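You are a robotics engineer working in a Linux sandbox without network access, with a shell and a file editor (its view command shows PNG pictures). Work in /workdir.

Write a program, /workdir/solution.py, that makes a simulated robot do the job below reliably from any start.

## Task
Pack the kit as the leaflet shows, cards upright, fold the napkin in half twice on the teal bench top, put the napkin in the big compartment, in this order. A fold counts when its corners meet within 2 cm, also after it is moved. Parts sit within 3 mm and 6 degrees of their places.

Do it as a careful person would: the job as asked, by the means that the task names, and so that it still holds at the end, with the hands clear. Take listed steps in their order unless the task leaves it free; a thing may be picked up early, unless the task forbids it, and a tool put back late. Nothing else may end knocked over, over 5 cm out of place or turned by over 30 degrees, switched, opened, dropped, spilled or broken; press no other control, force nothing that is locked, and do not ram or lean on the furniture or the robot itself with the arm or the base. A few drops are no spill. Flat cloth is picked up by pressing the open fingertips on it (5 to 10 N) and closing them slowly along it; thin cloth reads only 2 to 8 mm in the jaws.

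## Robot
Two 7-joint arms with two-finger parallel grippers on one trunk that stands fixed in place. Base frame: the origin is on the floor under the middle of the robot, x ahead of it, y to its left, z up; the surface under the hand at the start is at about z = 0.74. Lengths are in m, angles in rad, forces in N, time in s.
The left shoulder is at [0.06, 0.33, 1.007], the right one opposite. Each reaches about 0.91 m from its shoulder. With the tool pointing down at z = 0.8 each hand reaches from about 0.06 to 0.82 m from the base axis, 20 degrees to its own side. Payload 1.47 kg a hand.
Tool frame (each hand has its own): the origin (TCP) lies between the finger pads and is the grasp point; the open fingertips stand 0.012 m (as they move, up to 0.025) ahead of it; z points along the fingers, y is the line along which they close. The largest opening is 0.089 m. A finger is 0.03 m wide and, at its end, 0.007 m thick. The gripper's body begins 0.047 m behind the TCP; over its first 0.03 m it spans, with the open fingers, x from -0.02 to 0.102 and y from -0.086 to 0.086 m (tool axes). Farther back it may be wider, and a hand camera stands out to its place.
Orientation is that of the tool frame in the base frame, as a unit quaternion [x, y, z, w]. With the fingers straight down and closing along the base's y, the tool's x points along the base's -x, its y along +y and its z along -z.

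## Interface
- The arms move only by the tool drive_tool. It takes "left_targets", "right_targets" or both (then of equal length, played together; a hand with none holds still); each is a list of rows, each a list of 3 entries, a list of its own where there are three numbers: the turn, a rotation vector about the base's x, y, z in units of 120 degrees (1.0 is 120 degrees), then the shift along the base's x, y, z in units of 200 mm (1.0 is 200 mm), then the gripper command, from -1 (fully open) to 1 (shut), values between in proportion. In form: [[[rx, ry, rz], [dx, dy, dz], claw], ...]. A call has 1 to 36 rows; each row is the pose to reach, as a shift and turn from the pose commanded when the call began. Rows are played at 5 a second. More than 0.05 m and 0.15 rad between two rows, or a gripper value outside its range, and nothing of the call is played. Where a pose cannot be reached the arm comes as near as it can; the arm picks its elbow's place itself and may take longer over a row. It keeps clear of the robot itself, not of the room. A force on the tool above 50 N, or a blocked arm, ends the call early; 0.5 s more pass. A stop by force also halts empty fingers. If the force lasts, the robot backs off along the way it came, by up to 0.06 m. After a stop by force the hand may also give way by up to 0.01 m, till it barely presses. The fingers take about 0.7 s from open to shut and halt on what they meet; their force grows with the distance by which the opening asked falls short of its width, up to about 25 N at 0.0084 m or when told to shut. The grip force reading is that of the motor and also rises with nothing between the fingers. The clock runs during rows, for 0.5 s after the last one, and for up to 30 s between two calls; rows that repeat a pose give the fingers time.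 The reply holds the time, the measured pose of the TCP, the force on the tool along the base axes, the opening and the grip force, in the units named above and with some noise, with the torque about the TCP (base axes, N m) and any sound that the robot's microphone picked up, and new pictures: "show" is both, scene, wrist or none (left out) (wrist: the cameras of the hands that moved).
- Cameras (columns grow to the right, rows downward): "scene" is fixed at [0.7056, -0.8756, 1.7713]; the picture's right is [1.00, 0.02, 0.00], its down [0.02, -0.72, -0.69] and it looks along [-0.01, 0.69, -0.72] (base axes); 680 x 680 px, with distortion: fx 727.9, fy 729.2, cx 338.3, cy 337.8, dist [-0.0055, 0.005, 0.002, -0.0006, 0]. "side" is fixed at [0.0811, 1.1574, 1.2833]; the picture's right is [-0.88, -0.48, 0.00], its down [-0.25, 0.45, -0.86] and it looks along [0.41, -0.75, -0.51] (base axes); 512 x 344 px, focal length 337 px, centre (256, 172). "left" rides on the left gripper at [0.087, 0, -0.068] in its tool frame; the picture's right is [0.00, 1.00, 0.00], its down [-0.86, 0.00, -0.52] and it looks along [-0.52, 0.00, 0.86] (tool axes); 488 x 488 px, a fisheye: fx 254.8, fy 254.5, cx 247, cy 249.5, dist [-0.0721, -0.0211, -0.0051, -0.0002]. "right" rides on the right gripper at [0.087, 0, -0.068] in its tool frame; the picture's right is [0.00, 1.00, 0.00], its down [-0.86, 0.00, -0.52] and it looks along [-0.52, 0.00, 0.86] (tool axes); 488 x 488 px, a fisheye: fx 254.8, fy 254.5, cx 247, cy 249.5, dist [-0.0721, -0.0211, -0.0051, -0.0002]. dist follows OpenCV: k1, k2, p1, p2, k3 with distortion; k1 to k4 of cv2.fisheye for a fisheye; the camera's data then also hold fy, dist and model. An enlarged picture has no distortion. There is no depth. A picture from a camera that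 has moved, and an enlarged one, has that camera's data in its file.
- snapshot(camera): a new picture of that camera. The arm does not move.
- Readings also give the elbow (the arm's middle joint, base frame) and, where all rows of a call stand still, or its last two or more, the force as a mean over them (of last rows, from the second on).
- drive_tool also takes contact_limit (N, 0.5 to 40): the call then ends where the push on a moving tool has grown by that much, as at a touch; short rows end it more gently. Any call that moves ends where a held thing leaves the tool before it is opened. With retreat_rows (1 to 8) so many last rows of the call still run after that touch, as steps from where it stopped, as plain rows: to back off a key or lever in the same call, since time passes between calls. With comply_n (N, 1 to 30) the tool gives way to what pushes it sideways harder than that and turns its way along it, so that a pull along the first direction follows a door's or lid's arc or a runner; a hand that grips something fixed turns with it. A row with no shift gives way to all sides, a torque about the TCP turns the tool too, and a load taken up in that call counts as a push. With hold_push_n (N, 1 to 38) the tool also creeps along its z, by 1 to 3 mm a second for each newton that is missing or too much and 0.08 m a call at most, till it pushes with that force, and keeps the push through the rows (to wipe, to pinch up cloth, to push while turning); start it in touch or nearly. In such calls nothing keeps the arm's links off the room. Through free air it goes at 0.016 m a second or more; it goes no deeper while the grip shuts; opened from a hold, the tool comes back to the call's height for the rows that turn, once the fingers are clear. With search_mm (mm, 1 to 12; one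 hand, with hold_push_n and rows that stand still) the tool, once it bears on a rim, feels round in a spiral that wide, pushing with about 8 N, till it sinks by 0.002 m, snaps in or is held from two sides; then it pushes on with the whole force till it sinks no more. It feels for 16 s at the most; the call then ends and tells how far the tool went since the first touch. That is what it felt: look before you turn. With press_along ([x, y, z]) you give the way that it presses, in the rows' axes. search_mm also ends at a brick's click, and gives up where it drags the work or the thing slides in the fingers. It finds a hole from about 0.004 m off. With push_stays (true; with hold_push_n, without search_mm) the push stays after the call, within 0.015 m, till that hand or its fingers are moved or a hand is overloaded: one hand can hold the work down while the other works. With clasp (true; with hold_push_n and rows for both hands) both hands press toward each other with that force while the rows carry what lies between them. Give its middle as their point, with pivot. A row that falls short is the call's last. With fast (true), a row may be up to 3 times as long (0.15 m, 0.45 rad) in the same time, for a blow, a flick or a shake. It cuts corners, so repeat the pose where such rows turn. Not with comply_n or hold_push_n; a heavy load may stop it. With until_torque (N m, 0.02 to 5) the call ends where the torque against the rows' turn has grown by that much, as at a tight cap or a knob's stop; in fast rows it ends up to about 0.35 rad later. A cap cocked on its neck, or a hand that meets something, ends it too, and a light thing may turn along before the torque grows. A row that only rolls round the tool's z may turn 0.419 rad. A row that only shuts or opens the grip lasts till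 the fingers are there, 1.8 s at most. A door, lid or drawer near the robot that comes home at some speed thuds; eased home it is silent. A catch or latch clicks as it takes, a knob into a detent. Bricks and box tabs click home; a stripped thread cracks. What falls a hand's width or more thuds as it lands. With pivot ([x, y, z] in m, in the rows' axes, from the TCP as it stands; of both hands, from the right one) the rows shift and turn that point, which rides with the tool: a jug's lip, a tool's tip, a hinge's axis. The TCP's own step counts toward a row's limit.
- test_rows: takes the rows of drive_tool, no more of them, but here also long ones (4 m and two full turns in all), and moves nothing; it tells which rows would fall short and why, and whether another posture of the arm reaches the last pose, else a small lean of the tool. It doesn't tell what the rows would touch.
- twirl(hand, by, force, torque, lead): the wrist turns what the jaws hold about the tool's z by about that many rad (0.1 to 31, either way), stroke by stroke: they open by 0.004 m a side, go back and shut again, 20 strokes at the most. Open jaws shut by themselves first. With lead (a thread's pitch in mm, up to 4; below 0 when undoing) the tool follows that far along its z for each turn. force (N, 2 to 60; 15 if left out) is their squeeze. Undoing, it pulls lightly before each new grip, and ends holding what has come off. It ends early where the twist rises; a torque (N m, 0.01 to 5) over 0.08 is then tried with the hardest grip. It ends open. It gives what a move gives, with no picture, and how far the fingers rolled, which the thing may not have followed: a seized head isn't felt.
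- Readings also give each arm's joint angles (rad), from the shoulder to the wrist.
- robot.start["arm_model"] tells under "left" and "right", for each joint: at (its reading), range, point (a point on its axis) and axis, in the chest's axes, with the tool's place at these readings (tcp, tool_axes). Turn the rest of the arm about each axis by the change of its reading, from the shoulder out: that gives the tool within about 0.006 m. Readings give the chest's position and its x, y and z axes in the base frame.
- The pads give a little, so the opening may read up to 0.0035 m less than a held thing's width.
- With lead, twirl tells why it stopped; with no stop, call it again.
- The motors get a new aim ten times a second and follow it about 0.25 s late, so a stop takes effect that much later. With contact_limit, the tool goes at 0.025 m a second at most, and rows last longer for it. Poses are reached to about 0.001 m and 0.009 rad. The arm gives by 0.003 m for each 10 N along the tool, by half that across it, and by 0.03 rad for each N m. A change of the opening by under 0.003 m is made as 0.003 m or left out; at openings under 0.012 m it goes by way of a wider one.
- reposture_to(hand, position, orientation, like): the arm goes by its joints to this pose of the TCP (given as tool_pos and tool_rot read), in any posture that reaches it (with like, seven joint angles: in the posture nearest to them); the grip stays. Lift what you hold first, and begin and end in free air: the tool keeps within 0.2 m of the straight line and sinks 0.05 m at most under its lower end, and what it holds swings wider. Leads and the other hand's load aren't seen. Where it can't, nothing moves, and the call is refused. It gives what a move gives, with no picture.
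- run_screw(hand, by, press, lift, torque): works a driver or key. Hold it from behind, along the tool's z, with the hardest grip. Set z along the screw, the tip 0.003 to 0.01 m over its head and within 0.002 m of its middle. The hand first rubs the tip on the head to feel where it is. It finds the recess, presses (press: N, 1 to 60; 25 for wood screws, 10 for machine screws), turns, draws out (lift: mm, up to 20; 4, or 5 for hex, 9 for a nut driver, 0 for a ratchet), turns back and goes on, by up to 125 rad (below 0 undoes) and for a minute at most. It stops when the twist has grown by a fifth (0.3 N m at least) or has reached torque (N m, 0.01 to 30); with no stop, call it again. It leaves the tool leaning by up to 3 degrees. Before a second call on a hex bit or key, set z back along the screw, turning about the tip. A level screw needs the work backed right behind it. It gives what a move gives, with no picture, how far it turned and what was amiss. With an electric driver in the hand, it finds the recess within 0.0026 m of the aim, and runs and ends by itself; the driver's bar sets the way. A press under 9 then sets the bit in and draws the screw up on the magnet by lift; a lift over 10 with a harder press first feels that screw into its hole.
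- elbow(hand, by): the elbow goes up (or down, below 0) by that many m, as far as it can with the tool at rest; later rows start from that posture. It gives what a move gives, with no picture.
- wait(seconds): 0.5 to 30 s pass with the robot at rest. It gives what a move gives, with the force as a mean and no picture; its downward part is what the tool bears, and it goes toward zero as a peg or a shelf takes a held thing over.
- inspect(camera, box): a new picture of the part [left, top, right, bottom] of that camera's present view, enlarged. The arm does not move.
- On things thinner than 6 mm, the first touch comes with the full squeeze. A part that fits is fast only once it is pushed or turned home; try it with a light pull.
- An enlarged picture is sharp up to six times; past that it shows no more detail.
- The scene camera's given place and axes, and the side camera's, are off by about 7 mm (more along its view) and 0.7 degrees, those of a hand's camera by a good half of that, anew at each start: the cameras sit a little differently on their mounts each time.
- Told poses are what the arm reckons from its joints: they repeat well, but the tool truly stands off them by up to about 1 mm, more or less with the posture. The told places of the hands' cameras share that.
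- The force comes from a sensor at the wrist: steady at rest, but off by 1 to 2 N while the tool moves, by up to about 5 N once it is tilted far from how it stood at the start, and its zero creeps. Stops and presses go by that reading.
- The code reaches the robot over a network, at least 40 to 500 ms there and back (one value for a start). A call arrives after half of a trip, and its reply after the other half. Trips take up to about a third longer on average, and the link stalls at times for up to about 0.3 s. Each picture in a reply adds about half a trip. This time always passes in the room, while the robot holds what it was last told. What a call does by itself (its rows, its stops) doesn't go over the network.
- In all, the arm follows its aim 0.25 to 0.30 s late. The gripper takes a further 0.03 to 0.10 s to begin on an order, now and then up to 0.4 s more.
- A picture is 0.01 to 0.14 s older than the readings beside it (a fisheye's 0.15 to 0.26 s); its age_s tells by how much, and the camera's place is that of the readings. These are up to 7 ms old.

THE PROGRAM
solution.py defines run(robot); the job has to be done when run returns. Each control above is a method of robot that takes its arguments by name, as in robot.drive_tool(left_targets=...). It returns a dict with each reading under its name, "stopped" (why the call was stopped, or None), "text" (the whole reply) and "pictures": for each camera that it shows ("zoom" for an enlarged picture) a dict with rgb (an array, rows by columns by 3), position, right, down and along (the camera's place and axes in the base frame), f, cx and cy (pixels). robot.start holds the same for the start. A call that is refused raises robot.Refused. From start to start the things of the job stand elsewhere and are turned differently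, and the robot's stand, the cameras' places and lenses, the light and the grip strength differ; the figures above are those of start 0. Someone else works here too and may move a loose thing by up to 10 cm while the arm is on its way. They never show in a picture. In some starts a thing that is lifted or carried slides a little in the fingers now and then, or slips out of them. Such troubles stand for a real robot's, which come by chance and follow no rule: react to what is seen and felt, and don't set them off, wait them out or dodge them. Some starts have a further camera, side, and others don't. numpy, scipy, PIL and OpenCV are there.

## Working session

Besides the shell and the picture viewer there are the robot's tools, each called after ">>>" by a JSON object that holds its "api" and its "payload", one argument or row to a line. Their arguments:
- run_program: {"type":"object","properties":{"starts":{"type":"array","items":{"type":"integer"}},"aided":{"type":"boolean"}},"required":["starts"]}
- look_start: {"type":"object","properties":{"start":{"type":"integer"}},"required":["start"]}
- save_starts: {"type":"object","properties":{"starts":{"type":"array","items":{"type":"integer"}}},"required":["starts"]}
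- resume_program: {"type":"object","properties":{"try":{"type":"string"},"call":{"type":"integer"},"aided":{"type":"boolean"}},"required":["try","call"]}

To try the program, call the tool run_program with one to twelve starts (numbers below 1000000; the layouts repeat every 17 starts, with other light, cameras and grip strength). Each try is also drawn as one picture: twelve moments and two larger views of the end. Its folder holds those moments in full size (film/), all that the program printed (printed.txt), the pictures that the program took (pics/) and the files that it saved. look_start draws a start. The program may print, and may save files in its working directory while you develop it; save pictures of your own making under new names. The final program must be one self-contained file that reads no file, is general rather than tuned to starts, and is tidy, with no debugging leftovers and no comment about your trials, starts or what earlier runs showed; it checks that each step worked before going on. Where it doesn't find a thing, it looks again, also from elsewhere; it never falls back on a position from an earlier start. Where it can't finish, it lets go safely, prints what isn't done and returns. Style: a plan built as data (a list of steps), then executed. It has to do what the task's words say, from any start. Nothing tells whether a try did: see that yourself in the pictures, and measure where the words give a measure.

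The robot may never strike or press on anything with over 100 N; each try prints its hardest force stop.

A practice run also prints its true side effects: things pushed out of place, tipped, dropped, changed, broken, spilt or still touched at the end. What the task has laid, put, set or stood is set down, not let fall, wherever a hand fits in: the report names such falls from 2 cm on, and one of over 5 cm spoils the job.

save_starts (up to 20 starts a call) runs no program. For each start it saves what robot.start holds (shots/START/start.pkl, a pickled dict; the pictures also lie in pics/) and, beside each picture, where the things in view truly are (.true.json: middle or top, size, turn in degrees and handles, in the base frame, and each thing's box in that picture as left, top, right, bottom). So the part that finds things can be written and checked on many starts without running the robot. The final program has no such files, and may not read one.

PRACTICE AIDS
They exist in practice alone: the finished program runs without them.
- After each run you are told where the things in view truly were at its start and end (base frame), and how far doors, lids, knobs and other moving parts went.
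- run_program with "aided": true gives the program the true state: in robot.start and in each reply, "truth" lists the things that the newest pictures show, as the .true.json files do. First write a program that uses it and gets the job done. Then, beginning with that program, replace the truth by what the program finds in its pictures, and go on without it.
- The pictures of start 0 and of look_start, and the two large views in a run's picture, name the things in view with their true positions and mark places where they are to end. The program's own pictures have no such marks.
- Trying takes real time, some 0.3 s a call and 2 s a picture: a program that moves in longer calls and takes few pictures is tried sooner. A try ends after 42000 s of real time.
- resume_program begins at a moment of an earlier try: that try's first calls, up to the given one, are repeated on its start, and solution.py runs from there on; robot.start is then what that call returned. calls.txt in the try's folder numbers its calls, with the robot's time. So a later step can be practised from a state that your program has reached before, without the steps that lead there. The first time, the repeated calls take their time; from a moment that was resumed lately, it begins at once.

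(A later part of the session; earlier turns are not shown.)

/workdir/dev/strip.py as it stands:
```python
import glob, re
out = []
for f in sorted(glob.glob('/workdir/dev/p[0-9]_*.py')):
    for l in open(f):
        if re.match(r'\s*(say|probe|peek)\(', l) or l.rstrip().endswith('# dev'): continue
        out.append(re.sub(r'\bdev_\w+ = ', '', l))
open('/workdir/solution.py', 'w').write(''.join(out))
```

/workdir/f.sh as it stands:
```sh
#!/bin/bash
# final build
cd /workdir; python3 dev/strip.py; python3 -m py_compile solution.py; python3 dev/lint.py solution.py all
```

>>> {"api": "run_program", "payload": {
  "starts": [0,2,4,7,9,12],
  "aided": true
}}

```text
start 0: the program ran to its end; ended at 2987 s after 1924 calls; force stops 0; side effects: none; picture: runs/105_start0/film.png
truly, at the start (base frame, m): gift box middle [0.646, 0.064, 0.758], turned -89.0 degrees; dill seed jar middle [0.852, -0.324, 0.773], turned 113.0 degrees; mustard seed jar middle [0.646, -0.213, 0.773], turned -30.0 degrees; chilli flake jar middle [0.744, -0.319, 0.773], turned -59.0 degrees; peppercorn jar middle [0.513, -0.295, 0.773], turned 111.0 degrees; garlic bulb middle [0.748, -0.182, 0.766], turned 120.0 degrees; salt pot middle [0.579, -0.267, 0.769], turned -10.0 degrees; vinegar bottle middle [0.74, -0.253, 0.793], turned 151.0 degrees; wooden tamper middle [0.379, -0.115, 0.785], turned -33.0 degrees; box divider middle [0.63, -0.123, 0.767], turned 0.0 degrees; gift card middle [0.8, -0.122, 0.773], turned 0.0 degrees; kit price ticket middle [0.899, -0.119, 0.769], turned -76.0 degrees; napkin middle [0.617, 0.405, 0.742], its own corners [[0.417, 0.49, 0.741], [0.532, 0.207, 0.741], [0.819, 0.317, 0.741], [0.699, 0.609, 0.741]], 93% lying open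; teal bench top top [0.663, 0.19, 0.74], turned -90.0 degrees; big compartment top [0.59, 0.063, 0.746], turned -89.0 degrees; cup tread middle [0.538, -0.71, 0.746], turned -90.0 degrees
truly, at the end (base frame, m): gift box middle [0.646, 0.064, 0.758], turned -89.0 degrees; dill seed jar middle [0.852, -0.324, 0.773], turned 113.0 degrees; mustard seed jar middle [0.646, -0.213, 0.773], turned -30.0 degrees; chilli flake jar middle [0.744, -0.319, 0.773], turned -59.0 degrees; peppercorn jar middle [0.513, -0.295, 0.773], turned 111.0 degrees; garlic bulb middle [0.748, -0.182, 0.766], turned 120.0 degrees; salt pot middle [0.579, -0.267, 0.769], turned -10.0 degrees; vinegar bottle middle [0.74, -0.253, 0.793], turned 151.0 degrees; wooden tamper middle [0.379, -0.115, 0.785], turned -33.0 degrees; box divider middle [0.689, -0.124, 0.849], turned 90.0 degrees; gift card middle [0.8, -0.078, 0.773], turned -1.0 degrees; kit price ticket middle [0.899, -0.119, 0.769], turned -76.0 degrees; napkin middle [0.617, 0.405, 0.742], its own corners [[0.417, 0.49, 0.741], [0.532, 0.207, 0.741], [0.819, 0.317, 0.741], [0.699, 0.609, 0.741]], 93% lying open; teal bench top top [0.663, 0.19, 0.74], turned -90.0 degrees; big compartment top [0.59, 0.063, 0.746], turned -89.0 degrees; cup tread middle [0.538, -0.71, 0.746], turned -90.0 degrees
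TROUBLE divider 0 the divider cannot be packed

start 2: the program ran to its end; ended at 772 s after 508 calls; force stops 0; side effects: none; picture: runs/105_start2/film.png
truly, at the start (base frame, m): gift box middle [0.568, 0.052, 0.758], turned -92.0 degrees; dill seed jar middle [0.302, -0.126, 0.773], turned 165.0 degrees; mustard seed jar middle [0.623, -0.242, 0.773], turned 55.0 degrees; chilli flake jar middle [0.612, -0.331, 0.773], turned 174.0 degrees; peppercorn jar middle [0.555, -0.254, 0.773], turned 91.0 degrees; garlic bulb middle [0.38, -0.127, 0.766], turned 72.0 degrees; salt pot middle [0.54, -0.163, 0.769], turned -179.0 degrees; vinegar bottle middle [0.884, -0.171, 0.793], turned -49.0 degrees; wooden tamper middle [0.702, -0.194, 0.785], turned 160.0 degrees; box divider middle [0.595, -0.109, 0.767], turned -1.0 degrees; gift card middle [0.765, -0.112, 0.773], turned -1.0 degrees; kit price ticket middle [0.794, -0.246, 0.769], turned -89.0 degrees; napkin middle [0.586, 0.447, 0.742], its own corners [[0.391, 0.543, 0.741], [0.49, 0.254, 0.741], [0.783, 0.348, 0.741], [0.679, 0.645, 0.741]], 93% lying open; teal bench top top [0.613, 0.19, 0.74], turned -90.0 degrees; big compartment top [0.512, 0.054, 0.746], turned -92.0 degrees; cup tread middle [0.488, -0.71, 0.746], turned -90.0 degrees
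truly, at the end (base frame, m): gift box middle [0.568, 0.052, 0.758], turned -92.0 degrees; dill seed jar middle [0.302, -0.126, 0.773], turned 165.0 degrees; mustard seed jar middle [0.623, -0.242, 0.773], turned 55.0 degrees; chilli flake jar middle [0.612, -0.331, 0.773], turned 174.0 degrees; peppercorn jar middle [0.555, -0.254, 0.773], turned 91.0 degrees; garlic bulb middle [0.38, -0.127, 0.766], turned 72.0 degrees; salt pot middle [0.54, -0.163, 0.769], turned -179.0 degrees; vinegar bottle middle [0.884, -0.171, 0.793], turned -49.0 degrees; wooden tamper middle [0.702, -0.194, 0.785], turned 160.0 degrees; box divider middle [0.624, 0.051, 0.769], turned 88.0 degrees; gift card middle [0.765, -0.114, 0.773], turned -1.0 degrees; kit price ticket middle [0.794, -0.246, 0.769], turned -89.0 degrees; napkin middle [0.586, 0.447, 0.742], its own corners [[0.391, 0.543, 0.741], [0.49, 0.254, 0.741], [0.783, 0.348, 0.741], [0.679, 0.645, 0.741]], 93% lying open; teal bench top top [0.613, 0.19, 0.74], turned -90.0 degrees; big compartment top [0.512, 0.054, 0.746], turned -92.0 degrees; divider rack middle [0.65, -0.112, 0.748], turned -1.0 degrees

start 4: the program ran to its end; ended at 802 s after 443 calls; force stops 1, the hardest at 50 N; side effects: none; picture: runs/105_start4/film.png
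truly, at the start (base frame, m): gift box middle [0.631, -0.161, 0.758], turned -90.0 degrees; dill seed jar middle [0.597, -0.43, 0.773], turned 55.0 degrees; mustard seed jar middle [0.303, -0.295, 0.773], turned -2.0 degrees; chilli flake jar middle [0.916, -0.206, 0.773], turned -141.0 degrees; peppercorn jar middle [0.402, -0.322, 0.773], turned 72.0 degrees; garlic bulb middle [0.419, -0.427, 0.766], turned -168.0 degrees; salt pot middle [0.703, -0.442, 0.769], turned 52.0 degrees; vinegar bottle middle [0.656, -0.549, 0.793], turned -92.0 degrees; wooden tamper middle [0.495, -0.56, 0.785], turned 176.0 degrees; box divider middle [0.576, -0.321, 0.767], turned 1.0 degrees; gift card middle [0.746, -0.319, 0.773], turned 1.0 degrees; kit price ticket middle [0.822, -0.39, 0.769], turned -72.0 degrees; napkin middle [0.563, 0.199, 0.742], its own corners [[0.405, 0.349, 0.741], [0.414, 0.043, 0.741], [0.721, 0.045, 0.741], [0.712, 0.36, 0.741]], 92% lying open; teal bench top top [0.613, -0.01, 0.74], turned -90.0 degrees; big compartment top [0.575, -0.161, 0.746], turned -90.0 degrees; divider rack middle [0.631, -0.321, 0.748], turned 1.0 degrees
truly, at the end (base frame, m): gift box middle [0.631, -0.159, 0.758], turned -89.0 degrees; dill seed jar middle [0.597, -0.43, 0.773], turned 56.0 degrees; mustard seed jar middle [0.303, -0.295, 0.773], turned -2.0 degrees; chilli flake jar middle [0.916, -0.206, 0.773], turned -141.0 degrees; peppercorn jar middle [0.402, -0.322, 0.773], turned 72.0 degrees; garlic bulb middle [0.419, -0.427, 0.766], turned -168.0 degrees; salt pot middle [0.703, -0.442, 0.769], turned 52.0 degrees; vinegar bottle middle [0.656, -0.549, 0.793], turned -92.0 degrees; wooden tamper middle [0.495, -0.56, 0.785], turned 176.0 degrees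; box divider middle [0.6, -0.301, 0.754], turned 0.0 degrees; gift card middle [0.747, -0.336, 0.773], turned -2.0 degrees; kit price ticket middle [0.822, -0.39, 0.769], turned -72.0 degrees; napkin middle [0.563, 0.199, 0.742], its own corners [[0.405, 0.349, 0.741], [0.414, 0.043, 0.741], [0.721, 0.045, 0.741], [0.712, 0.36, 0.741]], 92% lying open; teal bench top top [0.613, -0.01, 0.74], turned -90.0 degrees; big compartment top [0.575, -0.16, 0.746], turned -89.0 degrees; cup tread middle [0.488, -0.91, 0.746], turned -90.0 degrees
TROUBLE divider 0 no hand can take the divider to its seat

start 7: the program ran to its end; ended at 866 s after 514 calls; force stops 0; side effects: none; picture: runs/105_start7/film.png
truly, at the start (base frame, m): gift box middle [0.615, -0.036, 0.758], turned -93.0 degrees; dill seed jar middle [0.425, -0.27, 0.773], turned 75.0 degrees; mustard seed jar middle [0.622, -0.28, 0.773], turned -47.0 degrees; chilli flake jar middle [0.569, -0.386, 0.773], turned -154.0 degrees; peppercorn jar middle [0.343, -0.272, 0.773], turned -38.0 degrees; garlic bulb middle [0.344, -0.366, 0.766], turned 99.0 degrees; salt pot middle [0.73, -0.449, 0.769], turned -83.0 degrees; vinegar bottle middle [0.682, -0.278, 0.793], turned -2.0 degrees; wooden tamper middle [0.843, -0.338, 0.785], turned 63.0 degrees; box divider middle [0.632, -0.208, 0.767], turned -4.0 degrees; gift card middle [0.802, -0.219, 0.773], turned -4.0 degrees; kit price ticket middle [0.739, -0.362, 0.769], turned -92.0 degrees; napkin middle [0.626, 0.312, 0.742], its own corners [[0.454, 0.445, 0.741], [0.493, 0.142, 0.741], [0.799, 0.175, 0.741], [0.758, 0.488, 0.741]], 93% lying open; teal bench top top [0.613, 0.09, 0.74], turned -90.0 degrees; big compartment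 top [0.559, -0.033, 0.746], turned -93.0 degrees; cup tread middle [0.488, -0.81, 0.746], turned -90.0 degrees
truly, at the end (base frame, m): gift box middle [0.615, -0.034, 0.758], turned -93.0 degrees; dill seed jar middle [0.425, -0.27, 0.773], turned 75.0 degrees; mustard seed jar middle [0.622, -0.28, 0.773], turned -47.0 degrees; chilli flake jar middle [0.569, -0.386, 0.773], turned -154.0 degrees; peppercorn jar middle [0.343, -0.272, 0.773], turned -38.0 degrees; garlic bulb middle [0.344, -0.366, 0.766], turned 99.0 degrees; salt pot middle [0.73, -0.449, 0.769], turned -83.0 degrees; vinegar bottle middle [0.682, -0.278, 0.793], turned -2.0 degrees; wooden tamper middle [0.843, -0.338, 0.785], turned 63.0 degrees; box divider middle [0.67, -0.037, 0.769], turned 87.0 degrees; gift card middle [0.802, -0.222, 0.773], turned -4.0 degrees; kit price ticket middle [0.739, -0.362, 0.769], turned -92.0 degrees; napkin middle [0.626, 0.312, 0.742], its own corners [[0.454, 0.445, 0.741], [0.493, 0.142, 0.741], [0.799, 0.175, 0.741], [0.758, 0.488, 0.741]], 93% lying open; teal bench top top [0.613, 0.09, 0.74], turned -90.0 degrees; big compartment top [0.559, -0.03, 0.746], turned -93.0 degrees; divider rack middle [0.687, -0.213, 0.748], turned -4.0 degrees

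start 9: the program ran to its end; ended at 1006 s after 620 calls; force stops 0; side effects: none; picture: runs/105_start9/film.png
truly, at the start (base frame, m): gift box middle [0.628, -0.052, 0.758], turned -91.0 degrees; dill seed jar middle [0.62, -0.397, 0.773], turned 153.0 degrees; mustard seed jar middle [0.483, -0.329, 0.773], turned -65.0 degrees; chilli flake jar middle [0.695, -0.274, 0.773], turned 47.0 degrees; peppercorn jar middle [0.513, -0.44, 0.773], turned -20.0 degrees; garlic bulb middle [0.69, -0.454, 0.766], turned 136.0 degrees; salt pot middle [0.575, -0.311, 0.769], turned 104.0 degrees; vinegar bottle middle [0.815, -0.398, 0.793], turned 61.0 degrees; wooden tamper middle [0.672, -0.348, 0.785], turned 90.0 degrees; box divider middle [0.573, -0.215, 0.767], turned 0.0 degrees; gift card middle [0.743, -0.214, 0.773], turned 0.0 degrees; kit price ticket middle [0.861, -0.306, 0.769], turned -97.0 degrees; napkin middle [0.583, 0.301, 0.742], its own corners [[0.415, 0.439, 0.741], [0.446, 0.134, 0.741], [0.752, 0.159, 0.741], [0.72, 0.473, 0.741]], 92% lying open; teal bench top top [0.613, 0.09, 0.74], turned -90.0 degrees; big compartment top [0.572, -0.052, 0.746], turned -91.0 degrees; cup tread middle [0.488, -0.81, 0.746], turned -90.0 degrees
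truly, at the end (base frame, m): gift box middle [0.632, -0.051, 0.758], turned -91.0 degrees; dill seed jar middle [0.62, -0.397, 0.773], turned 153.0 degrees; mustard seed jar middle [0.483, -0.329, 0.773], turned -65.0 degrees; chilli flake jar middle [0.695, -0.274, 0.773], turned 47.0 degrees; peppercorn jar middle [0.513, -0.44, 0.773], turned -20.0 degrees; garlic bulb middle [0.69, -0.454, 0.766], turned 136.0 degrees; salt pot middle [0.575, -0.311, 0.769], turned 104.0 degrees; vinegar bottle middle [0.815, -0.398, 0.793], turned 61.0 degrees; wooden tamper middle [0.672, -0.348, 0.785], turned 90.0 degrees; box divider middle [0.578, 0.026, 0.764], turned 174.0 degrees; gift card middle [0.743, -0.214, 0.773], turned 0.0 degrees; kit price ticket middle [0.861, -0.306, 0.769], turned -97.0 degrees; napkin middle [0.583, 0.301, 0.742], its own corners [[0.415, 0.439, 0.741], [0.446, 0.134, 0.741], [0.752, 0.159, 0.741], [0.72, 0.473, 0.741]], 92% lying open; teal bench top top [0.613, 0.09, 0.74], turned -90.0 degrees; big compartment top [0.576, -0.051, 0.746], turned -91.0 degrees; cup tread middle [0.488, -0.81, 0.746], turned -90.0 degrees
TROUBLE divider 1 no hand can take the divider to its seat

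start 12: the program ran to its end; ended at 788 s after 492 calls; force stops 0; side effects: none; picture: runs/105_start12/film.png
truly, at the start (base frame, m): gift box middle [0.631, -0.054, 0.758], turned -89.0 degrees; dill seed jar middle [0.807, -0.435, 0.773], turned -137.0 degrees; mustard seed jar middle [0.908, -0.223, 0.773], turned 74.0 degrees; chilli flake jar middle [0.334, -0.267, 0.773], turned 25.0 degrees; peppercorn jar middle [0.466, -0.315, 0.773], turned -101.0 degrees; garlic bulb middle [0.705, -0.31, 0.766], turned 104.0 degrees; salt pot middle [0.536, -0.286, 0.769], turned 152.0 degrees; vinegar bottle middle [0.376, -0.092, 0.793], turned -84.0 degrees; wooden tamper middle [0.669, -0.374, 0.785], turned 114.0 degrees; box divider middle [0.573, -0.215, 0.767], turned 0.0 degrees; gift card middle [0.743, -0.214, 0.773], turned 0.0 degrees; kit price ticket middle [0.845, -0.301, 0.769], turned -64.0 degrees; napkin middle [0.639, 0.336, 0.742], its own corners [[0.456, 0.455, 0.741], [0.521, 0.155, 0.741], [0.823, 0.214, 0.741], [0.756, 0.522, 0.741]], 92% lying open; teal bench top top [0.613, 0.09, 0.74], turned -90.0 degrees; big compartment top [0.575, -0.054, 0.746], turned -89.0 degrees; divider rack middle [0.628, -0.215, 0.748], turned 0.0 degrees
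truly, at the end (base frame, m): gift box middle [0.63, -0.053, 0.758], turned -89.0 degrees; dill seed jar middle [0.807, -0.435, 0.773], turned -137.0 degrees; mustard seed jar middle [0.908, -0.223, 0.773], turned 74.0 degrees; chilli flake jar middle [0.334, -0.267, 0.773], turned 25.0 degrees; peppercorn jar middle [0.466, -0.315, 0.773], turned -101.0 degrees; garlic bulb middle [0.705, -0.31, 0.766], turned 104.0 degrees; salt pot middle [0.536, -0.286, 0.769], turned 152.0 degrees; vinegar bottle middle [0.376, -0.092, 0.793], turned -84.0 degrees; wooden tamper middle [0.669, -0.374, 0.785], turned 114.0 degrees; box divider middle [0.686, -0.053, 0.769], turned -89.0 degrees; gift card middle [0.743, -0.214, 0.773], turned 0.0 degrees; kit price ticket middle [0.845, -0.301, 0.769], turned -64.0 degrees; napkin middle [0.639, 0.336, 0.742], its own corners [[0.456, 0.455, 0.741], [0.521, 0.155, 0.741], [0.823, 0.214, 0.741], [0.756, 0.522, 0.741]], 92% lying open; teal bench top top [0.613, 0.09, 0.74], turned -90.0 degrees; big compartment top [0.574, -0.054, 0.746], turned -89.0 degrees; divider rack middle [0.628, -0.215, 0.748], turned 0.0 degrees
```

```bash
cd /workdir; for s in 0 4 9; do python3 dev/seq.py 105_start$s divider 7 | sed 's/ lower/ l/g' | cut -c1-420; done; grep -h "STOP" runs/105_*/said.txt | grep -v "changed by\|left the tool" | sed -E 's/^ *[0-9]+ +STOP [0-9]+ stopped in row [0-9]+ //; s/the commanded.* (play<)+/ /' | sort | uniq -c | sort -rn | cut -c1-200 | head -5;  for s in 2 7 12; do python3 dev/seq.py 105_start$s divider 17 | grep -o "lower\[[^]]*\]" | tr -d 'lower\n'; echo; done
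```

```text
## 105_start0 divider e[-69,-54,4]t94 tap False -8.45 e[-69,-54,4]t94 TRUE[-15,-53,33]t94e0 
  P13 l w46 sw73 t-20 r6>sw-55 t75 0.06: @31 pre 180d 1.67 e[1,-1,0]t94 
  P17 r w46 sw17 t11 r7>sw66 t-75 -0.06: @34 pre 3d 1.64 e[0,0,1]t94 grip 1.00 -3.39 e[0,2,0]t90 l[12] l[12] l[12] l[12] l[12] l[0] @39 pre 2d 1.20 e[0,1,-1]t90 
  P101 l w6 sw46 t45 r0>sw37 t45 0.06: @42 pre 2d 1.17 e[1,-1,2]t90 grip 1.00 -0.61 e[0,0,2]t90 l[-1] @45 pre 0d 1.14 e[0,1,0]t90 
  P101 l w6 sw37 t45 r-0>sw37 t45 0.06: @48 pre 2d 1.08 e[0,0,1]t90 grip 1.00 -0.22 e[0,-1,2]t90 l[-1] @51 pre 0d 1.10 e[-1,1,-1]t90 
  P101 l w6 sw37 t45 r-0>sw37 t45 0.06: @54 pre 2d 1.06 e[0,0,1]t90 grip 1.00 0.30 e[0,0,1]t90 l[10] l[10] l[10] l[10] l[10] l[10] l[10] l[10] l[10] @57 pre 1d 1.10 e[0,0,0]t90 
  P101 l w6 sw39 t45 r-0>sw37 t45 0.06: @60 pre 2d 1.09 e[1,-1,1]t90 grip 1.00 -0.11 e[0,0,2]t89 l[11] l[11] l[11] l[11] l[11] l[11] l[11] l[11] l[11] @63 pre 1d 1.11 e[-1,0,0]t90 
## 105_start4 divider TRUE[-32,-144,29]t62e1 
  P27 r w46 sw9 t-13 r-30>sw92 t75 0.03: @31 pre 1d 1.69 e[0,0,1]t62 NO GRIP touch 0.05 TRUE[-31,-142,29]t59e0 
  P34 r w46 sw-15 t25 r-33>sw87 t-60 0.03: @42 pre 1d 1.73 e[0,-1,1]t59 NO GRIP touch 0.05 TRUE[-31,-142,30]t58e1 divider inf @53 pre 1d 1.74 e[-1,-1,1]t58 shove [-20.0,-0.1,0.0] l w18+4 sw-41 t24 r-17 shoved None [-19.4,-1.0,-12.4] @56 pre 174d 1.11 e[2,3,-11]t114 
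  P17 r w6 sw-25 t22 r-48>sw75 t30 0.06: STOP 2 stopped in row 6 (right hand): the force on the tool passed its @59 pre! 6d 1.21 e[1,1,-12]t114 NO GRIP touch 0.01 TRUE[-32,-140,14]t114e8 divider inf @70 pre 42d 1.30 e[0,-1,0]t114 divider inf @73 pre 6d 1.34 e[0,-1,0]t114 TROUBLE no hand can take the divider to its seat
## 105_start9 divider e[-61,-44,4]t93 tap False -6.48 e[-61,-44,4]t93 TRUE[-5,-45,33]t93e1 
  P14 r w46 sw35 t-20 r4>sw-103 t75 0.03: @31 pre 180d 1.76 e[0,0,0]t93 
  P12 r w46 sw38 t10 r5>sw77 t-75 0.03: @34 pre 6d 1.69 e[0,0,1]t93 grip 1.00 -3.04 e[0,2,0]t90 l[12] l[0] @39 pre 8d 1.09 e[0,1,0]t90 
  P28 r w6 sw-0 t59 r8>sw-115 t-30 0.06: @42 pre 1d 1.17 e[0,0,1]t90 grip 1.00 -0.04 e[0,-1,-1]t1 l[29,25,19,12,0] e[1,-1,0]t0 tap True 27.47 e[1,-1,0]t0 TRUE[56,-1,29]t0e22 divider inf @54 pre 51d 1.68 e[3,0,-2]t0 
  P3 r w6 sw62 t24 r-9>sw65 t25 0.06: @57 pre 9d 1.68 e[3,-1,-4]t0 
  P3 r w6 sw65 t20 r-0>sw65 t20 0.06: @59 pre 0d 1.38 e[0,2,-4]t0 grip 1.00 0.15 e[0,2,-4]t0 l[33,26,16,4] e[0,2,0]t0 tap True 0.90 e[0,2,0]t0
## 105_start9 divider e[-47,-65,-9]t89 tap False -7.83 e[-47,-65,-9]t89 TRUE[10,-65,20]t89e4 
  P26 r w46 sw-17 t-16 r10>sw-30 t68 0.06: @73 pre 0d 1.58 e[1,-1,-4]t89 grip 0.60 -2.54 e[-1,3,2]t91 l[10] l[10] l[-5] @78 pre 153d 0.66 TRUE[-53,79,24]t89e3 divider inf @89 pre 10d 1.73 e[-1,1,0]t89 divider inf @92 pre 0d 1.77 e[0,1,0]t89 TROUBLE no hand can take the divider to its seat
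      1 (right hand): the force on the tool passed its limit at 50 N (the readings are from after the play<play<move<go<approach<advance
[0][12][12][12][12][12][12][12][12][12][0][0]
[11][12][0][1][0][0][16,15][29,25,21,16,0]
[1][0][1][-3]
```

```bash
cd /workdir && ./f.sh && wc solution.py && grep -n "say(\|probe(\|peek(\|dev_\|# dev\|open(" solution.py | head; cp solution.py bak/final_106.py
cat > dev/judge.py <<'E'
E
ls runs/099_*/ | head -12
```

```text
unused: []
long lines: []
  2162  14221 111600 solution.py
runs/099_start121/:
calls.txt
film
film.png
pics
printed.txt
solution.py

runs/099_start122/:
calls.txt
film
film.png
```

>>> {"api": "run_program", "payload": {
  "starts": [137,138,139,140,141,142,143,144]
}}

```text
start 137: the program ran to its end; ended at 1023 s after 636 calls; force stops 0; side effects: none; picture: runs/106_start137/film.png
truly, at the start (base frame, m): gift box middle [0.61, -0.001, 0.758], turned -91.0 degrees; dill seed jar middle [0.83, -0.345, 0.773], turned 126.0 degrees; mustard seed jar middle [0.333, -0.166, 0.773], turned 85.0 degrees; chilli flake jar middle [0.607, -0.228, 0.773], turned -103.0 degrees; peppercorn jar middle [0.505, -0.236, 0.773], turned 97.0 degrees; garlic bulb middle [0.425, -0.362, 0.766], turned -34.0 degrees; salt pot middle [0.545, -0.326, 0.769], turned -143.0 degrees; vinegar bottle middle [0.655, -0.311, 0.793], turned 87.0 degrees; wooden tamper middle [0.759, -0.345, 0.785], turned -44.0 degrees; box divider middle [0.639, -0.154, 0.767], turned 0.0 degrees; gift card middle [0.809, -0.154, 0.773], turned 0.0 degrees; kit price ticket middle [0.71, -0.23, 0.769], turned -117.0 degrees; napkin middle [0.607, 0.375, 0.742], its own corners [[0.41, 0.469, 0.741], [0.513, 0.181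, 0.741], [0.805, 0.278, 0.741], [0.699, 0.575, 0.741]], 92% lying open; teal bench top top [0.613, 0.14, 0.74], turned -90.0 degrees; big compartment top [0.554, -0.001, 0.746], turned -91.0 degrees; cup tread middle [0.488, -0.76, 0.746], turned -90.0 degrees
truly, at the end (base frame, m): gift box middle [0.611, -0.001, 0.758], turned -91.0 degrees; dill seed jar middle [0.7, 0.078, 0.779], turned 156.0 degrees; mustard seed jar middle [0.699, 0.026, 0.779], turned 150.0 degrees; chilli flake jar middle [0.699, -0.028, 0.779], turned -84.0 degrees; peppercorn jar middle [0.698, -0.081, 0.779], turned 96.0 degrees; garlic bulb middle [0.755, 0.077, 0.772], turned 28.0 degrees; salt pot middle [0.755, 0.025, 0.775], turned -114.0 degrees; vinegar bottle middle [0.754, -0.028, 0.799], turned 107.0 degrees; wooden tamper middle [0.754, -0.082, 0.791], turned -15.0 degrees; box divider middle [0.666, -0.002, 0.769], turned 89.0 degrees; gift card middle [0.439, 0.037, 0.773], turned 89.0 degrees; kit price ticket middle [0.437, -0.056, 0.769], turned -91.0 degrees; napkin middle [0.537, 0.002, 0.752], its own corners [[0.462, 0.076, 0.747], [0.456, 0.064, 0.75], [0.458, 0.071, 0.749], [0.461, 0.072, 0.747]], 24% lying open; teal bench top top [0.613, 0.14, 0.74], turned -90.0 degrees; big compartment top [0.555, 0.0, 0.746], turned -91.0 degrees; cup tread middle [0.488, -0.76, 0.746], turned -90.0 degrees
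Looking again: the gift card slipped out of the fingers.
The kit is packed, and the napkin lies folded in the big compartment.

start 138: the program ran to its end; ended at 1022 s after 673 calls; force stops 0; side effects: none; picture: runs/106_start138/film.png
truly, at the start (base frame, m): gift box middle [0.568, 0.052, 0.758], turned -92.0 degrees; dill seed jar middle [0.302, -0.126, 0.773], turned 165.0 degrees; mustard seed jar middle [0.623, -0.242, 0.773], turned 55.0 degrees; chilli flake jar middle [0.612, -0.331, 0.773], turned 174.0 degrees; peppercorn jar middle [0.555, -0.254, 0.773], turned 91.0 degrees; garlic bulb middle [0.38, -0.127, 0.766], turned 72.0 degrees; salt pot middle [0.54, -0.164, 0.769], turned -179.0 degrees; vinegar bottle middle [0.884, -0.172, 0.793], turned -49.0 degrees; wooden tamper middle [0.701, -0.195, 0.785], turned 160.0 degrees; box divider middle [0.595, -0.109, 0.767], turned -1.0 degrees; gift card middle [0.765, -0.112, 0.773], turned -1.0 degrees; kit price ticket middle [0.794, -0.246, 0.769], turned -89.0 degrees; napkin middle [0.586, 0.447, 0.742], its own corners [[0.391, 0.543, 0.741], [0.49, 0.254, 0.741], [0.783, 0.348, 0.741], [0.68, 0.645, 0.741]], 93% lying open; teal bench top top [0.613, 0.19, 0.74], turned -90.0 degrees; big compartment top [0.512, 0.054, 0.746], turned -92.0 degrees; cup tread middle [0.488, -0.71, 0.746], turned -90.0 degrees
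truly, at the end (base frame, m): gift box middle [0.568, 0.052, 0.758], turned -92.0 degrees; dill seed jar middle [0.66, 0.128, 0.779], turned -138.0 degrees; mustard seed jar middle [0.657, 0.075, 0.779], turned 83.0 degrees; chilli flake jar middle [0.655, 0.023, 0.779], turned -159.0 degrees; peppercorn jar middle [0.654, -0.031, 0.779], turned 109.0 degrees; garlic bulb middle [0.715, 0.126, 0.772], turned 104.0 degrees; salt pot middle [0.713, 0.073, 0.775], turned -132.0 degrees; vinegar bottle middle [0.712, 0.02, 0.799], turned -62.0 degrees; wooden tamper middle [0.709, -0.033, 0.791], turned 178.0 degrees; box divider middle [0.623, 0.05, 0.769], turned 87.0 degrees; gift card middle [0.398, 0.096, 0.773], turned 88.0 degrees; kit price ticket middle [0.393, 0.001, 0.769], turned -92.0 degrees; napkin middle [0.494, 0.054, 0.752], its own corners [[0.428, 0.133, 0.747], [0.424, 0.134, 0.747], [0.444, 0.146, 0.747], [0.427, 0.131, 0.747]], 24% lying open; teal bench top top [0.613, 0.19, 0.74], turned -90.0 degrees; big compartment top [0.512, 0.054, 0.746], turned -92.0 degrees; cup tread middle [0.488, -0.71, 0.746], turned -90.0 degrees
Looking again: the gift card slipped out of the fingers.
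Stopped: the corners of the napkin do not meet. Not done: see that it lies folded in the compartment.

start 139: the program ran to its end; ended at 1184 s after 628 calls; force stops 0; side effects: none; picture: runs/106_start139/film.png
truly, at the start (base frame, m): gift box middle [0.51, -0.079, 0.758], turned -89.0 degrees; dill seed jar middle [0.599, -0.325, 0.773], turned 15.0 degrees; mustard seed jar middle [0.759, -0.476, 0.773], turned -62.0 degrees; chilli flake jar middle [0.596, -0.38, 0.773], turned 160.0 degrees; peppercorn jar middle [0.459, -0.283, 0.773], turned -54.0 degrees; garlic bulb middle [0.688, -0.356, 0.766], turned -167.0 degrees; salt pot middle [0.444, -0.487, 0.769], turned 60.0 degrees; vinegar bottle middle [0.577, -0.496, 0.793], turned 111.0 degrees; wooden tamper middle [0.905, -0.324, 0.785], turned 159.0 degrees; box divider middle [0.629, -0.26, 0.767], turned 1.0 degrees; gift card middle [0.799, -0.258, 0.773], turned 1.0 degrees; kit price ticket middle [0.759, -0.338, 0.769], turned -105.0 degrees; napkin middle [0.637, 0.262, 0.742], its own corners [[0.471, 0.403, 0.741], [0.497, 0.098, 0.741], [0.803, 0.117, 0.741], [0.777, 0.431, 0.741]], 93% lying open; teal bench top top [0.613, 0.04, 0.74], turned -90.0 degrees; big compartment top [0.454, -0.081, 0.746], turned -89.0 degrees; cup tread middle [0.488, -0.86, 0.746], turned -90.0 degrees
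truly, at the end (base frame, m): gift box middle [0.512, -0.08, 0.758], turned -89.0 degrees; dill seed jar middle [0.598, 0.001, 0.779], turned 86.0 degrees; mustard seed jar middle [0.6, -0.052, 0.779], turned -10.0 degrees; chilli flake jar middle [0.602, -0.105, 0.779], turned -169.0 degrees; peppercorn jar middle [0.602, -0.159, 0.779], turned -43.0 degrees; garlic bulb middle [0.655, 0.002, 0.772], turned -167.0 degrees; salt pot middle [0.655, -0.05, 0.775], turned 102.0 degrees; vinegar bottle middle [0.657, -0.104, 0.799], turned 152.0 degrees; wooden tamper middle [0.658, -0.157, 0.791], turned -140.0 degrees; box divider middle [0.567, -0.079, 0.769], turned 91.0 degrees; gift card middle [0.34, -0.05, 0.773], turned 91.0 degrees; kit price ticket middle [0.339, -0.142, 0.769], turned -89.0 degrees; napkin middle [0.445, -0.077, 0.751], its own corners [[0.368, -0.008, 0.747], [0.375, -0.005, 0.749], [0.367, -0.007, 0.749], [0.368, -0.009, 0.747]], 23% lying open; teal bench top top [0.613, 0.04, 0.74], turned -90.0 degrees; big compartment top [0.456, -0.082, 0.746], turned -89.0 degrees; cup tread middle [0.488, -0.86, 0.746], turned -90.0 degrees
The kit is packed, and the napkin lies folded in the big compartment.

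start 140: the program ran to its end; ended at 936 s after 614 calls; force stops 0; side effects: none; picture: runs/106_start140/film.png
truly, at the start (base frame, m): gift box middle [0.631, -0.161, 0.758], turned -90.0 degrees; dill seed jar middle [0.597, -0.43, 0.773], turned 55.0 degrees; mustard seed jar middle [0.303, -0.295, 0.773], turned -2.0 degrees; chilli flake jar middle [0.916, -0.206, 0.773], turned -141.0 degrees; peppercorn jar middle [0.402, -0.322, 0.773], turned 72.0 degrees; garlic bulb middle [0.419, -0.427, 0.766], turned -168.0 degrees; salt pot middle [0.703, -0.442, 0.769], turned 52.0 degrees; vinegar bottle middle [0.656, -0.549, 0.793], turned -92.0 degrees; wooden tamper middle [0.495, -0.56, 0.785], turned 176.0 degrees; box divider middle [0.576, -0.321, 0.767], turned 1.0 degrees; gift card middle [0.746, -0.319, 0.773], turned 1.0 degrees; kit price ticket middle [0.822, -0.39, 0.769], turned -72.0 degrees; napkin middle [0.563, 0.199, 0.742], its own corners [[0.405, 0.349, 0.741], [0.414, 0.043, 0.741], [0.721, 0.045, 0.741], [0.712, 0.36, 0.741]], 92% lying open; teal bench top top [0.613, -0.01, 0.74], turned -90.0 degrees; big compartment top [0.575, -0.161, 0.746], turned -90.0 degrees; divider rack middle [0.631, -0.321, 0.748], turned 1.0 degrees
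truly, at the end (base frame, m): gift box middle [0.631, -0.161, 0.758], turned -90.0 degrees; dill seed jar middle [0.72, -0.081, 0.779], turned 84.0 degrees; mustard seed jar middle [0.719, -0.133, 0.779], turned 39.0 degrees; chilli flake jar middle [0.721, -0.186, 0.779], turned -100.0 degrees; peppercorn jar middle [0.72, -0.24, 0.779], turned 83.0 degrees; garlic bulb middle [0.774, -0.079, 0.772], turned -104.0 degrees; salt pot middle [0.775, -0.133, 0.775], turned 73.0 degrees; vinegar bottle middle [0.775, -0.186, 0.799], turned -62.0 degrees; wooden tamper middle [0.777, -0.238, 0.791], turned -113.0 degrees; box divider middle [0.686, -0.16, 0.769], turned 90.0 degrees; gift card middle [0.459, -0.125, 0.773], turned 90.0 degrees; kit price ticket middle [0.459, -0.221, 0.769], turned -90.0 degrees; napkin middle [0.556, -0.162, 0.751], its own corners [[0.488, -0.081, 0.747], [0.493, -0.085, 0.749], [0.485, -0.088, 0.749], [0.488, -0.083, 0.748]], 24% lying open; teal bench top top [0.613, -0.01, 0.74], turned -90.0 degrees; big compartment top [0.575, -0.161, 0.746], turned -90.0 degrees; cup tread middle [0.488, -0.91, 0.746], turned -90.0 degrees
The kit is packed, and the napkin lies folded in the big compartment.

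start 141: the program ran to its end; ended at 1153 s after 607 calls; force stops 0; side effects: none; picture: runs/106_start141/film.png
truly, at the start (base frame, m): gift box middle [0.574, -0.039, 0.758], turned -84.0 degrees; dill seed jar middle [0.405, -0.261, 0.773], turned 38.0 degrees; mustard seed jar middle [0.468, -0.295, 0.773], turned 16.0 degrees; chilli flake jar middle [0.883, -0.318, 0.773], turned -31.0 degrees; peppercorn jar middle [0.678, -0.428, 0.773], turned 133.0 degrees; garlic bulb middle [0.609, -0.289, 0.766], turned -140.0 degrees; salt pot middle [0.714, -0.364, 0.769], turned -67.0 degrees; vinegar bottle middle [0.514, -0.371, 0.793], turned 132.0 degrees; wooden tamper middle [0.534, -0.297, 0.785], turned -97.0 degrees; box divider middle [0.569, -0.213, 0.767], turned 2.0 degrees; gift card middle [0.739, -0.208, 0.773], turned 2.0 degrees; kit price ticket middle [0.818, -0.291, 0.769], turned -69.0 degrees; napkin middle [0.607, 0.343, 0.742], its own corners [[0.428, 0.467, 0.741], [0.483, 0.167, 0.741], [0.787, 0.216, 0.741], [0.729, 0.525, 0.741]], 92% lying open; teal bench top top [0.613, 0.09, 0.74], turned -90.0 degrees; big compartment top [0.518, -0.044, 0.746], turned -84.0 degrees; cup tread middle [0.488, -0.81, 0.746], turned -90.0 degrees
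truly, at the end (base frame, m): gift box middle [0.574, -0.036, 0.758], turned -85.0 degrees; dill seed jar middle [0.654, 0.052, 0.779], turned 74.0 degrees; mustard seed jar middle [0.66, -0.001, 0.779], turned 32.0 degrees; chilli flake jar middle [0.664, -0.054, 0.779], turned 34.0 degrees; peppercorn jar middle [0.669, -0.107, 0.779], turned 158.0 degrees; garlic bulb middle [0.71, 0.057, 0.772], turned -114.0 degrees; salt pot middle [0.714, 0.004, 0.775], turned -51.0 degrees; vinegar bottle middle [0.719, -0.049, 0.799], turned 168.0 degrees; wooden tamper middle [0.725, -0.101, 0.791], turned -52.0 degrees; box divider middle [0.628, -0.031, 0.769], turned 95.0 degrees; gift card middle [0.399, -0.017, 0.773], turned 95.0 degrees; kit price ticket middle [0.408, -0.11, 0.769], turned -85.0 degrees; napkin middle [0.498, -0.039, 0.752], its own corners [[0.41, 0.019, 0.747], [0.424, 0.03, 0.749], [0.439, 0.041, 0.747], [0.426, 0.026, 0.748]], 24% lying open; teal bench top top [0.613, 0.09, 0.74], turned -90.0 degrees; big compartment top [0.518, -0.042, 0.746], turned -85.0 degrees; cup tread middle [0.488, -0.81, 0.746], turned -90.0 degrees
Stopped: the corners of the napkin do not meet. Not done: see that it lies folded in the compartment.

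start 142: the program ran to its end; ended at 1081 s after 590 calls; force stops 0; side effects: none; picture: runs/106_start142/film.png
truly, at the start (base frame, m): gift box middle [0.583, -0.058, 0.758], turned -88.0 degrees; dill seed jar middle [0.415, -0.346, 0.773], turned 85.0 degrees; mustard seed jar middle [0.558, -0.281, 0.773], turned 135.0 degrees; chilli flake jar middle [0.852, -0.201, 0.773], turned -104.0 degrees; peppercorn jar middle [0.643, -0.349, 0.773], turned 100.0 degrees; garlic bulb middle [0.716, -0.377, 0.766], turned 59.0 degrees; salt pot middle [0.292, -0.299, 0.769], turned -120.0 degrees; vinegar bottle middle [0.54, -0.346, 0.793], turned -172.0 degrees; wooden tamper middle [0.341, -0.135, 0.785], turned 136.0 degrees; box divider middle [0.584, -0.217, 0.767], turned 0.0 degrees; gift card middle [0.754, -0.216, 0.773], turned 0.0 degrees; kit price ticket middle [0.841, -0.297, 0.769], turned -97.0 degrees; napkin middle [0.631, 0.345, 0.742], its own corners [[0.456, 0.475, 0.741], [0.501, 0.172, 0.741], [0.806, 0.211, 0.741], [0.759, 0.523, 0.741]], 92% lying open; teal bench top top [0.613, 0.09, 0.74], turned -90.0 degrees; big compartment top [0.527, -0.06, 0.746], turned -88.0 degrees; divider rack middle [0.639, -0.217, 0.748], turned 0.0 degrees
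truly, at the end (base frame, m): gift box middle [0.583, -0.056, 0.758], turned -88.0 degrees; dill seed jar middle [0.67, 0.026, 0.779], turned 118.0 degrees; mustard seed jar middle [0.67, -0.027, 0.779], turned 147.0 degrees; chilli flake jar middle [0.671, -0.079, 0.779], turned -75.0 degrees; peppercorn jar middle [0.673, -0.132, 0.779], turned 122.0 degrees; garlic bulb middle [0.724, 0.027, 0.772], turned 61.0 degrees; salt pot middle [0.725, -0.025, 0.775], turned -78.0 degrees; vinegar bottle middle [0.728, -0.078, 0.799], turned -150.0 degrees; wooden tamper middle [0.73, -0.132, 0.791], turned 98.0 degrees; box divider middle [0.638, -0.054, 0.769], turned 92.0 degrees; gift card middle [0.409, -0.024, 0.773], turned 92.0 degrees; kit price ticket middle [0.41, -0.118, 0.769], turned -88.0 degrees; napkin middle [0.521, -0.057, 0.751], its own corners [[0.454, 0.027, 0.747], [0.445, 0.011, 0.749], [0.437, 0.007, 0.748], [0.452, 0.024, 0.747]], 25% lying open; teal bench top top [0.613, 0.09, 0.74], turned -90.0 degrees; big compartment top [0.527, -0.057, 0.746], turned -88.0 degrees; cup tread middle [0.488, -0.81, 0.746], turned -90.0 degrees
Stopped: the corners of the napkin do not meet. Not done: see that it lies folded in the compartment.

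start 143: the program ran to its end; ended at 1150 s after 600 calls; force stops 0; side effects: none; picture: runs/106_start143/film.png
truly, at the start (base frame, m): gift box middle [0.615, -0.036, 0.758], turned -93.0 degrees; dill seed jar middle [0.425, -0.27, 0.773], turned 75.0 degrees; mustard seed jar middle [0.622, -0.28, 0.773], turned -47.0 degrees; chilli flake jar middle [0.569, -0.386, 0.773], turned -154.0 degrees; peppercorn jar middle [0.343, -0.272, 0.773], turned -38.0 degrees; garlic bulb middle [0.344, -0.366, 0.766], turned 99.0 degrees; salt pot middle [0.73, -0.449, 0.769], turned -83.0 degrees; vinegar bottle middle [0.682, -0.278, 0.793], turned -2.0 degrees; wooden tamper middle [0.843, -0.338, 0.785], turned 63.0 degrees; box divider middle [0.632, -0.208, 0.767], turned -4.0 degrees; gift card middle [0.802, -0.219, 0.773], turned -4.0 degrees; kit price ticket middle [0.739, -0.362, 0.769], turned -92.0 degrees; napkin middle [0.626, 0.312, 0.742], its own corners [[0.454, 0.445, 0.741], [0.493, 0.142, 0.741], [0.799, 0.175, 0.741], [0.758, 0.488, 0.741]], 93% lying open; teal bench top top [0.613, 0.09, 0.74], turned -90.0 degrees; big compartment top [0.559, -0.033, 0.746], turned -93.0 degrees; cup tread middle [0.488, -0.81, 0.746], turned -90.0 degrees
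truly, at the end (base frame, m): gift box middle [0.615, -0.036, 0.758], turned -93.0 degrees; dill seed jar middle [0.707, 0.039, 0.779], turned 113.0 degrees; mustard seed jar middle [0.705, -0.014, 0.779], turned -30.0 degrees; chilli flake jar middle [0.702, -0.067, 0.779], turned -137.0 degrees; peppercorn jar middle [0.698, -0.121, 0.779], turned -51.0 degrees; garlic bulb middle [0.762, 0.036, 0.772], turned 169.0 degrees; salt pot middle [0.76, -0.017, 0.775], turned -46.0 degrees; vinegar bottle middle [0.758, -0.07, 0.799], turned 15.0 degrees; wooden tamper middle [0.755, -0.123, 0.791], turned 90.0 degrees; box divider middle [0.67, -0.039, 0.769], turned 87.0 degrees; gift card middle [0.445, 0.01, 0.773], turned 87.0 degrees; kit price ticket middle [0.439, -0.086, 0.769], turned -93.0 degrees; napkin middle [0.544, -0.027, 0.751], its own corners [[0.487, 0.057, 0.747], [0.469, 0.046, 0.748], [0.471, 0.051, 0.748], [0.486, 0.055, 0.748]], 24% lying open; teal bench top top [0.613, 0.09, 0.74], turned -90.0 degrees; big compartment top [0.559, -0.033, 0.746], turned -93.0 degrees; cup tread middle [0.488, -0.81, 0.746], turned -90.0 degrees
The kit is packed, and the napkin lies folded in the big compartment.

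start 144: the program ran to its end; ended at 854 s after 551 calls; force stops 0; side effects: none; picture: runs/106_start144/film.png
truly, at the start (base frame, m): gift box middle [0.64, -0.07, 0.758], turned -89.0 degrees; dill seed jar middle [0.586, -0.343, 0.773], turned -137.0 degrees; mustard seed jar middle [0.695, -0.336, 0.773], turned -77.0 degrees; chilli flake jar middle [0.517, -0.428, 0.773], turned 149.0 degrees; peppercorn jar middle [0.58, -0.509, 0.773], turned 19.0 degrees; garlic bulb middle [0.849, -0.426, 0.766], turned -35.0 degrees; salt pot middle [0.871, -0.324, 0.769], turned -84.0 degrees; vinegar bottle middle [0.4, -0.348, 0.793], turned -82.0 degrees; wooden tamper middle [0.448, -0.475, 0.785], turned 58.0 degrees; box divider middle [0.522, -0.263, 0.767], turned -5.0 degrees; gift card middle [0.691, -0.277, 0.773], turned -5.0 degrees; kit price ticket middle [0.741, -0.407, 0.769], turned -68.0 degrees; napkin middle [0.591, 0.266, 0.742], its own corners [[0.431, 0.414, 0.741], [0.444, 0.108, 0.741], [0.751, 0.115, 0.741], [0.738, 0.429, 0.741]], 93% lying open; teal bench top top [0.613, 0.04, 0.74], turned -90.0 degrees; big compartment top [0.584, -0.071, 0.746], turned -89.0 degrees; cup tread middle [0.488, -0.86, 0.746], turned -90.0 degrees
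truly, at the end (base frame, m): gift box middle [0.64, -0.07, 0.758], turned -89.0 degrees; dill seed jar middle [0.728, 0.011, 0.779], turned -116.0 degrees; mustard seed jar middle [0.728, -0.042, 0.779], turned -76.0 degrees; chilli flake jar middle [0.73, -0.094, 0.779], turned 179.0 degrees; peppercorn jar middle [0.731, -0.148, 0.779], turned 50.0 degrees; garlic bulb middle [0.781, 0.011, 0.772], turned -26.0 degrees; salt pot middle [0.784, -0.041, 0.775], turned -62.0 degrees; vinegar bottle middle [0.785, -0.094, 0.799], turned -11.0 degrees; wooden tamper middle [0.787, -0.147, 0.791], turned 90.0 degrees; box divider middle [0.696, -0.069, 0.769], turned 91.0 degrees; gift card middle [0.467, -0.038, 0.773], turned 91.0 degrees; kit price ticket middle [0.469, -0.132, 0.769], turned -89.0 degrees; napkin middle [0.572, -0.069, 0.751], its own corners [[0.506, 0.015, 0.747], [0.502, 0.006, 0.749], [0.504, 0.008, 0.749], [0.506, 0.011, 0.747]], 24% lying open; teal bench top top [0.613, 0.04, 0.74], turned -90.0 degrees; big compartment top [0.584, -0.071, 0.746], turned -89.0 degrees; cup tread middle [0.488, -0.86, 0.746], turned -90.0 degrees
The kit is packed, and the napkin lies folded in the big compartment.
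```

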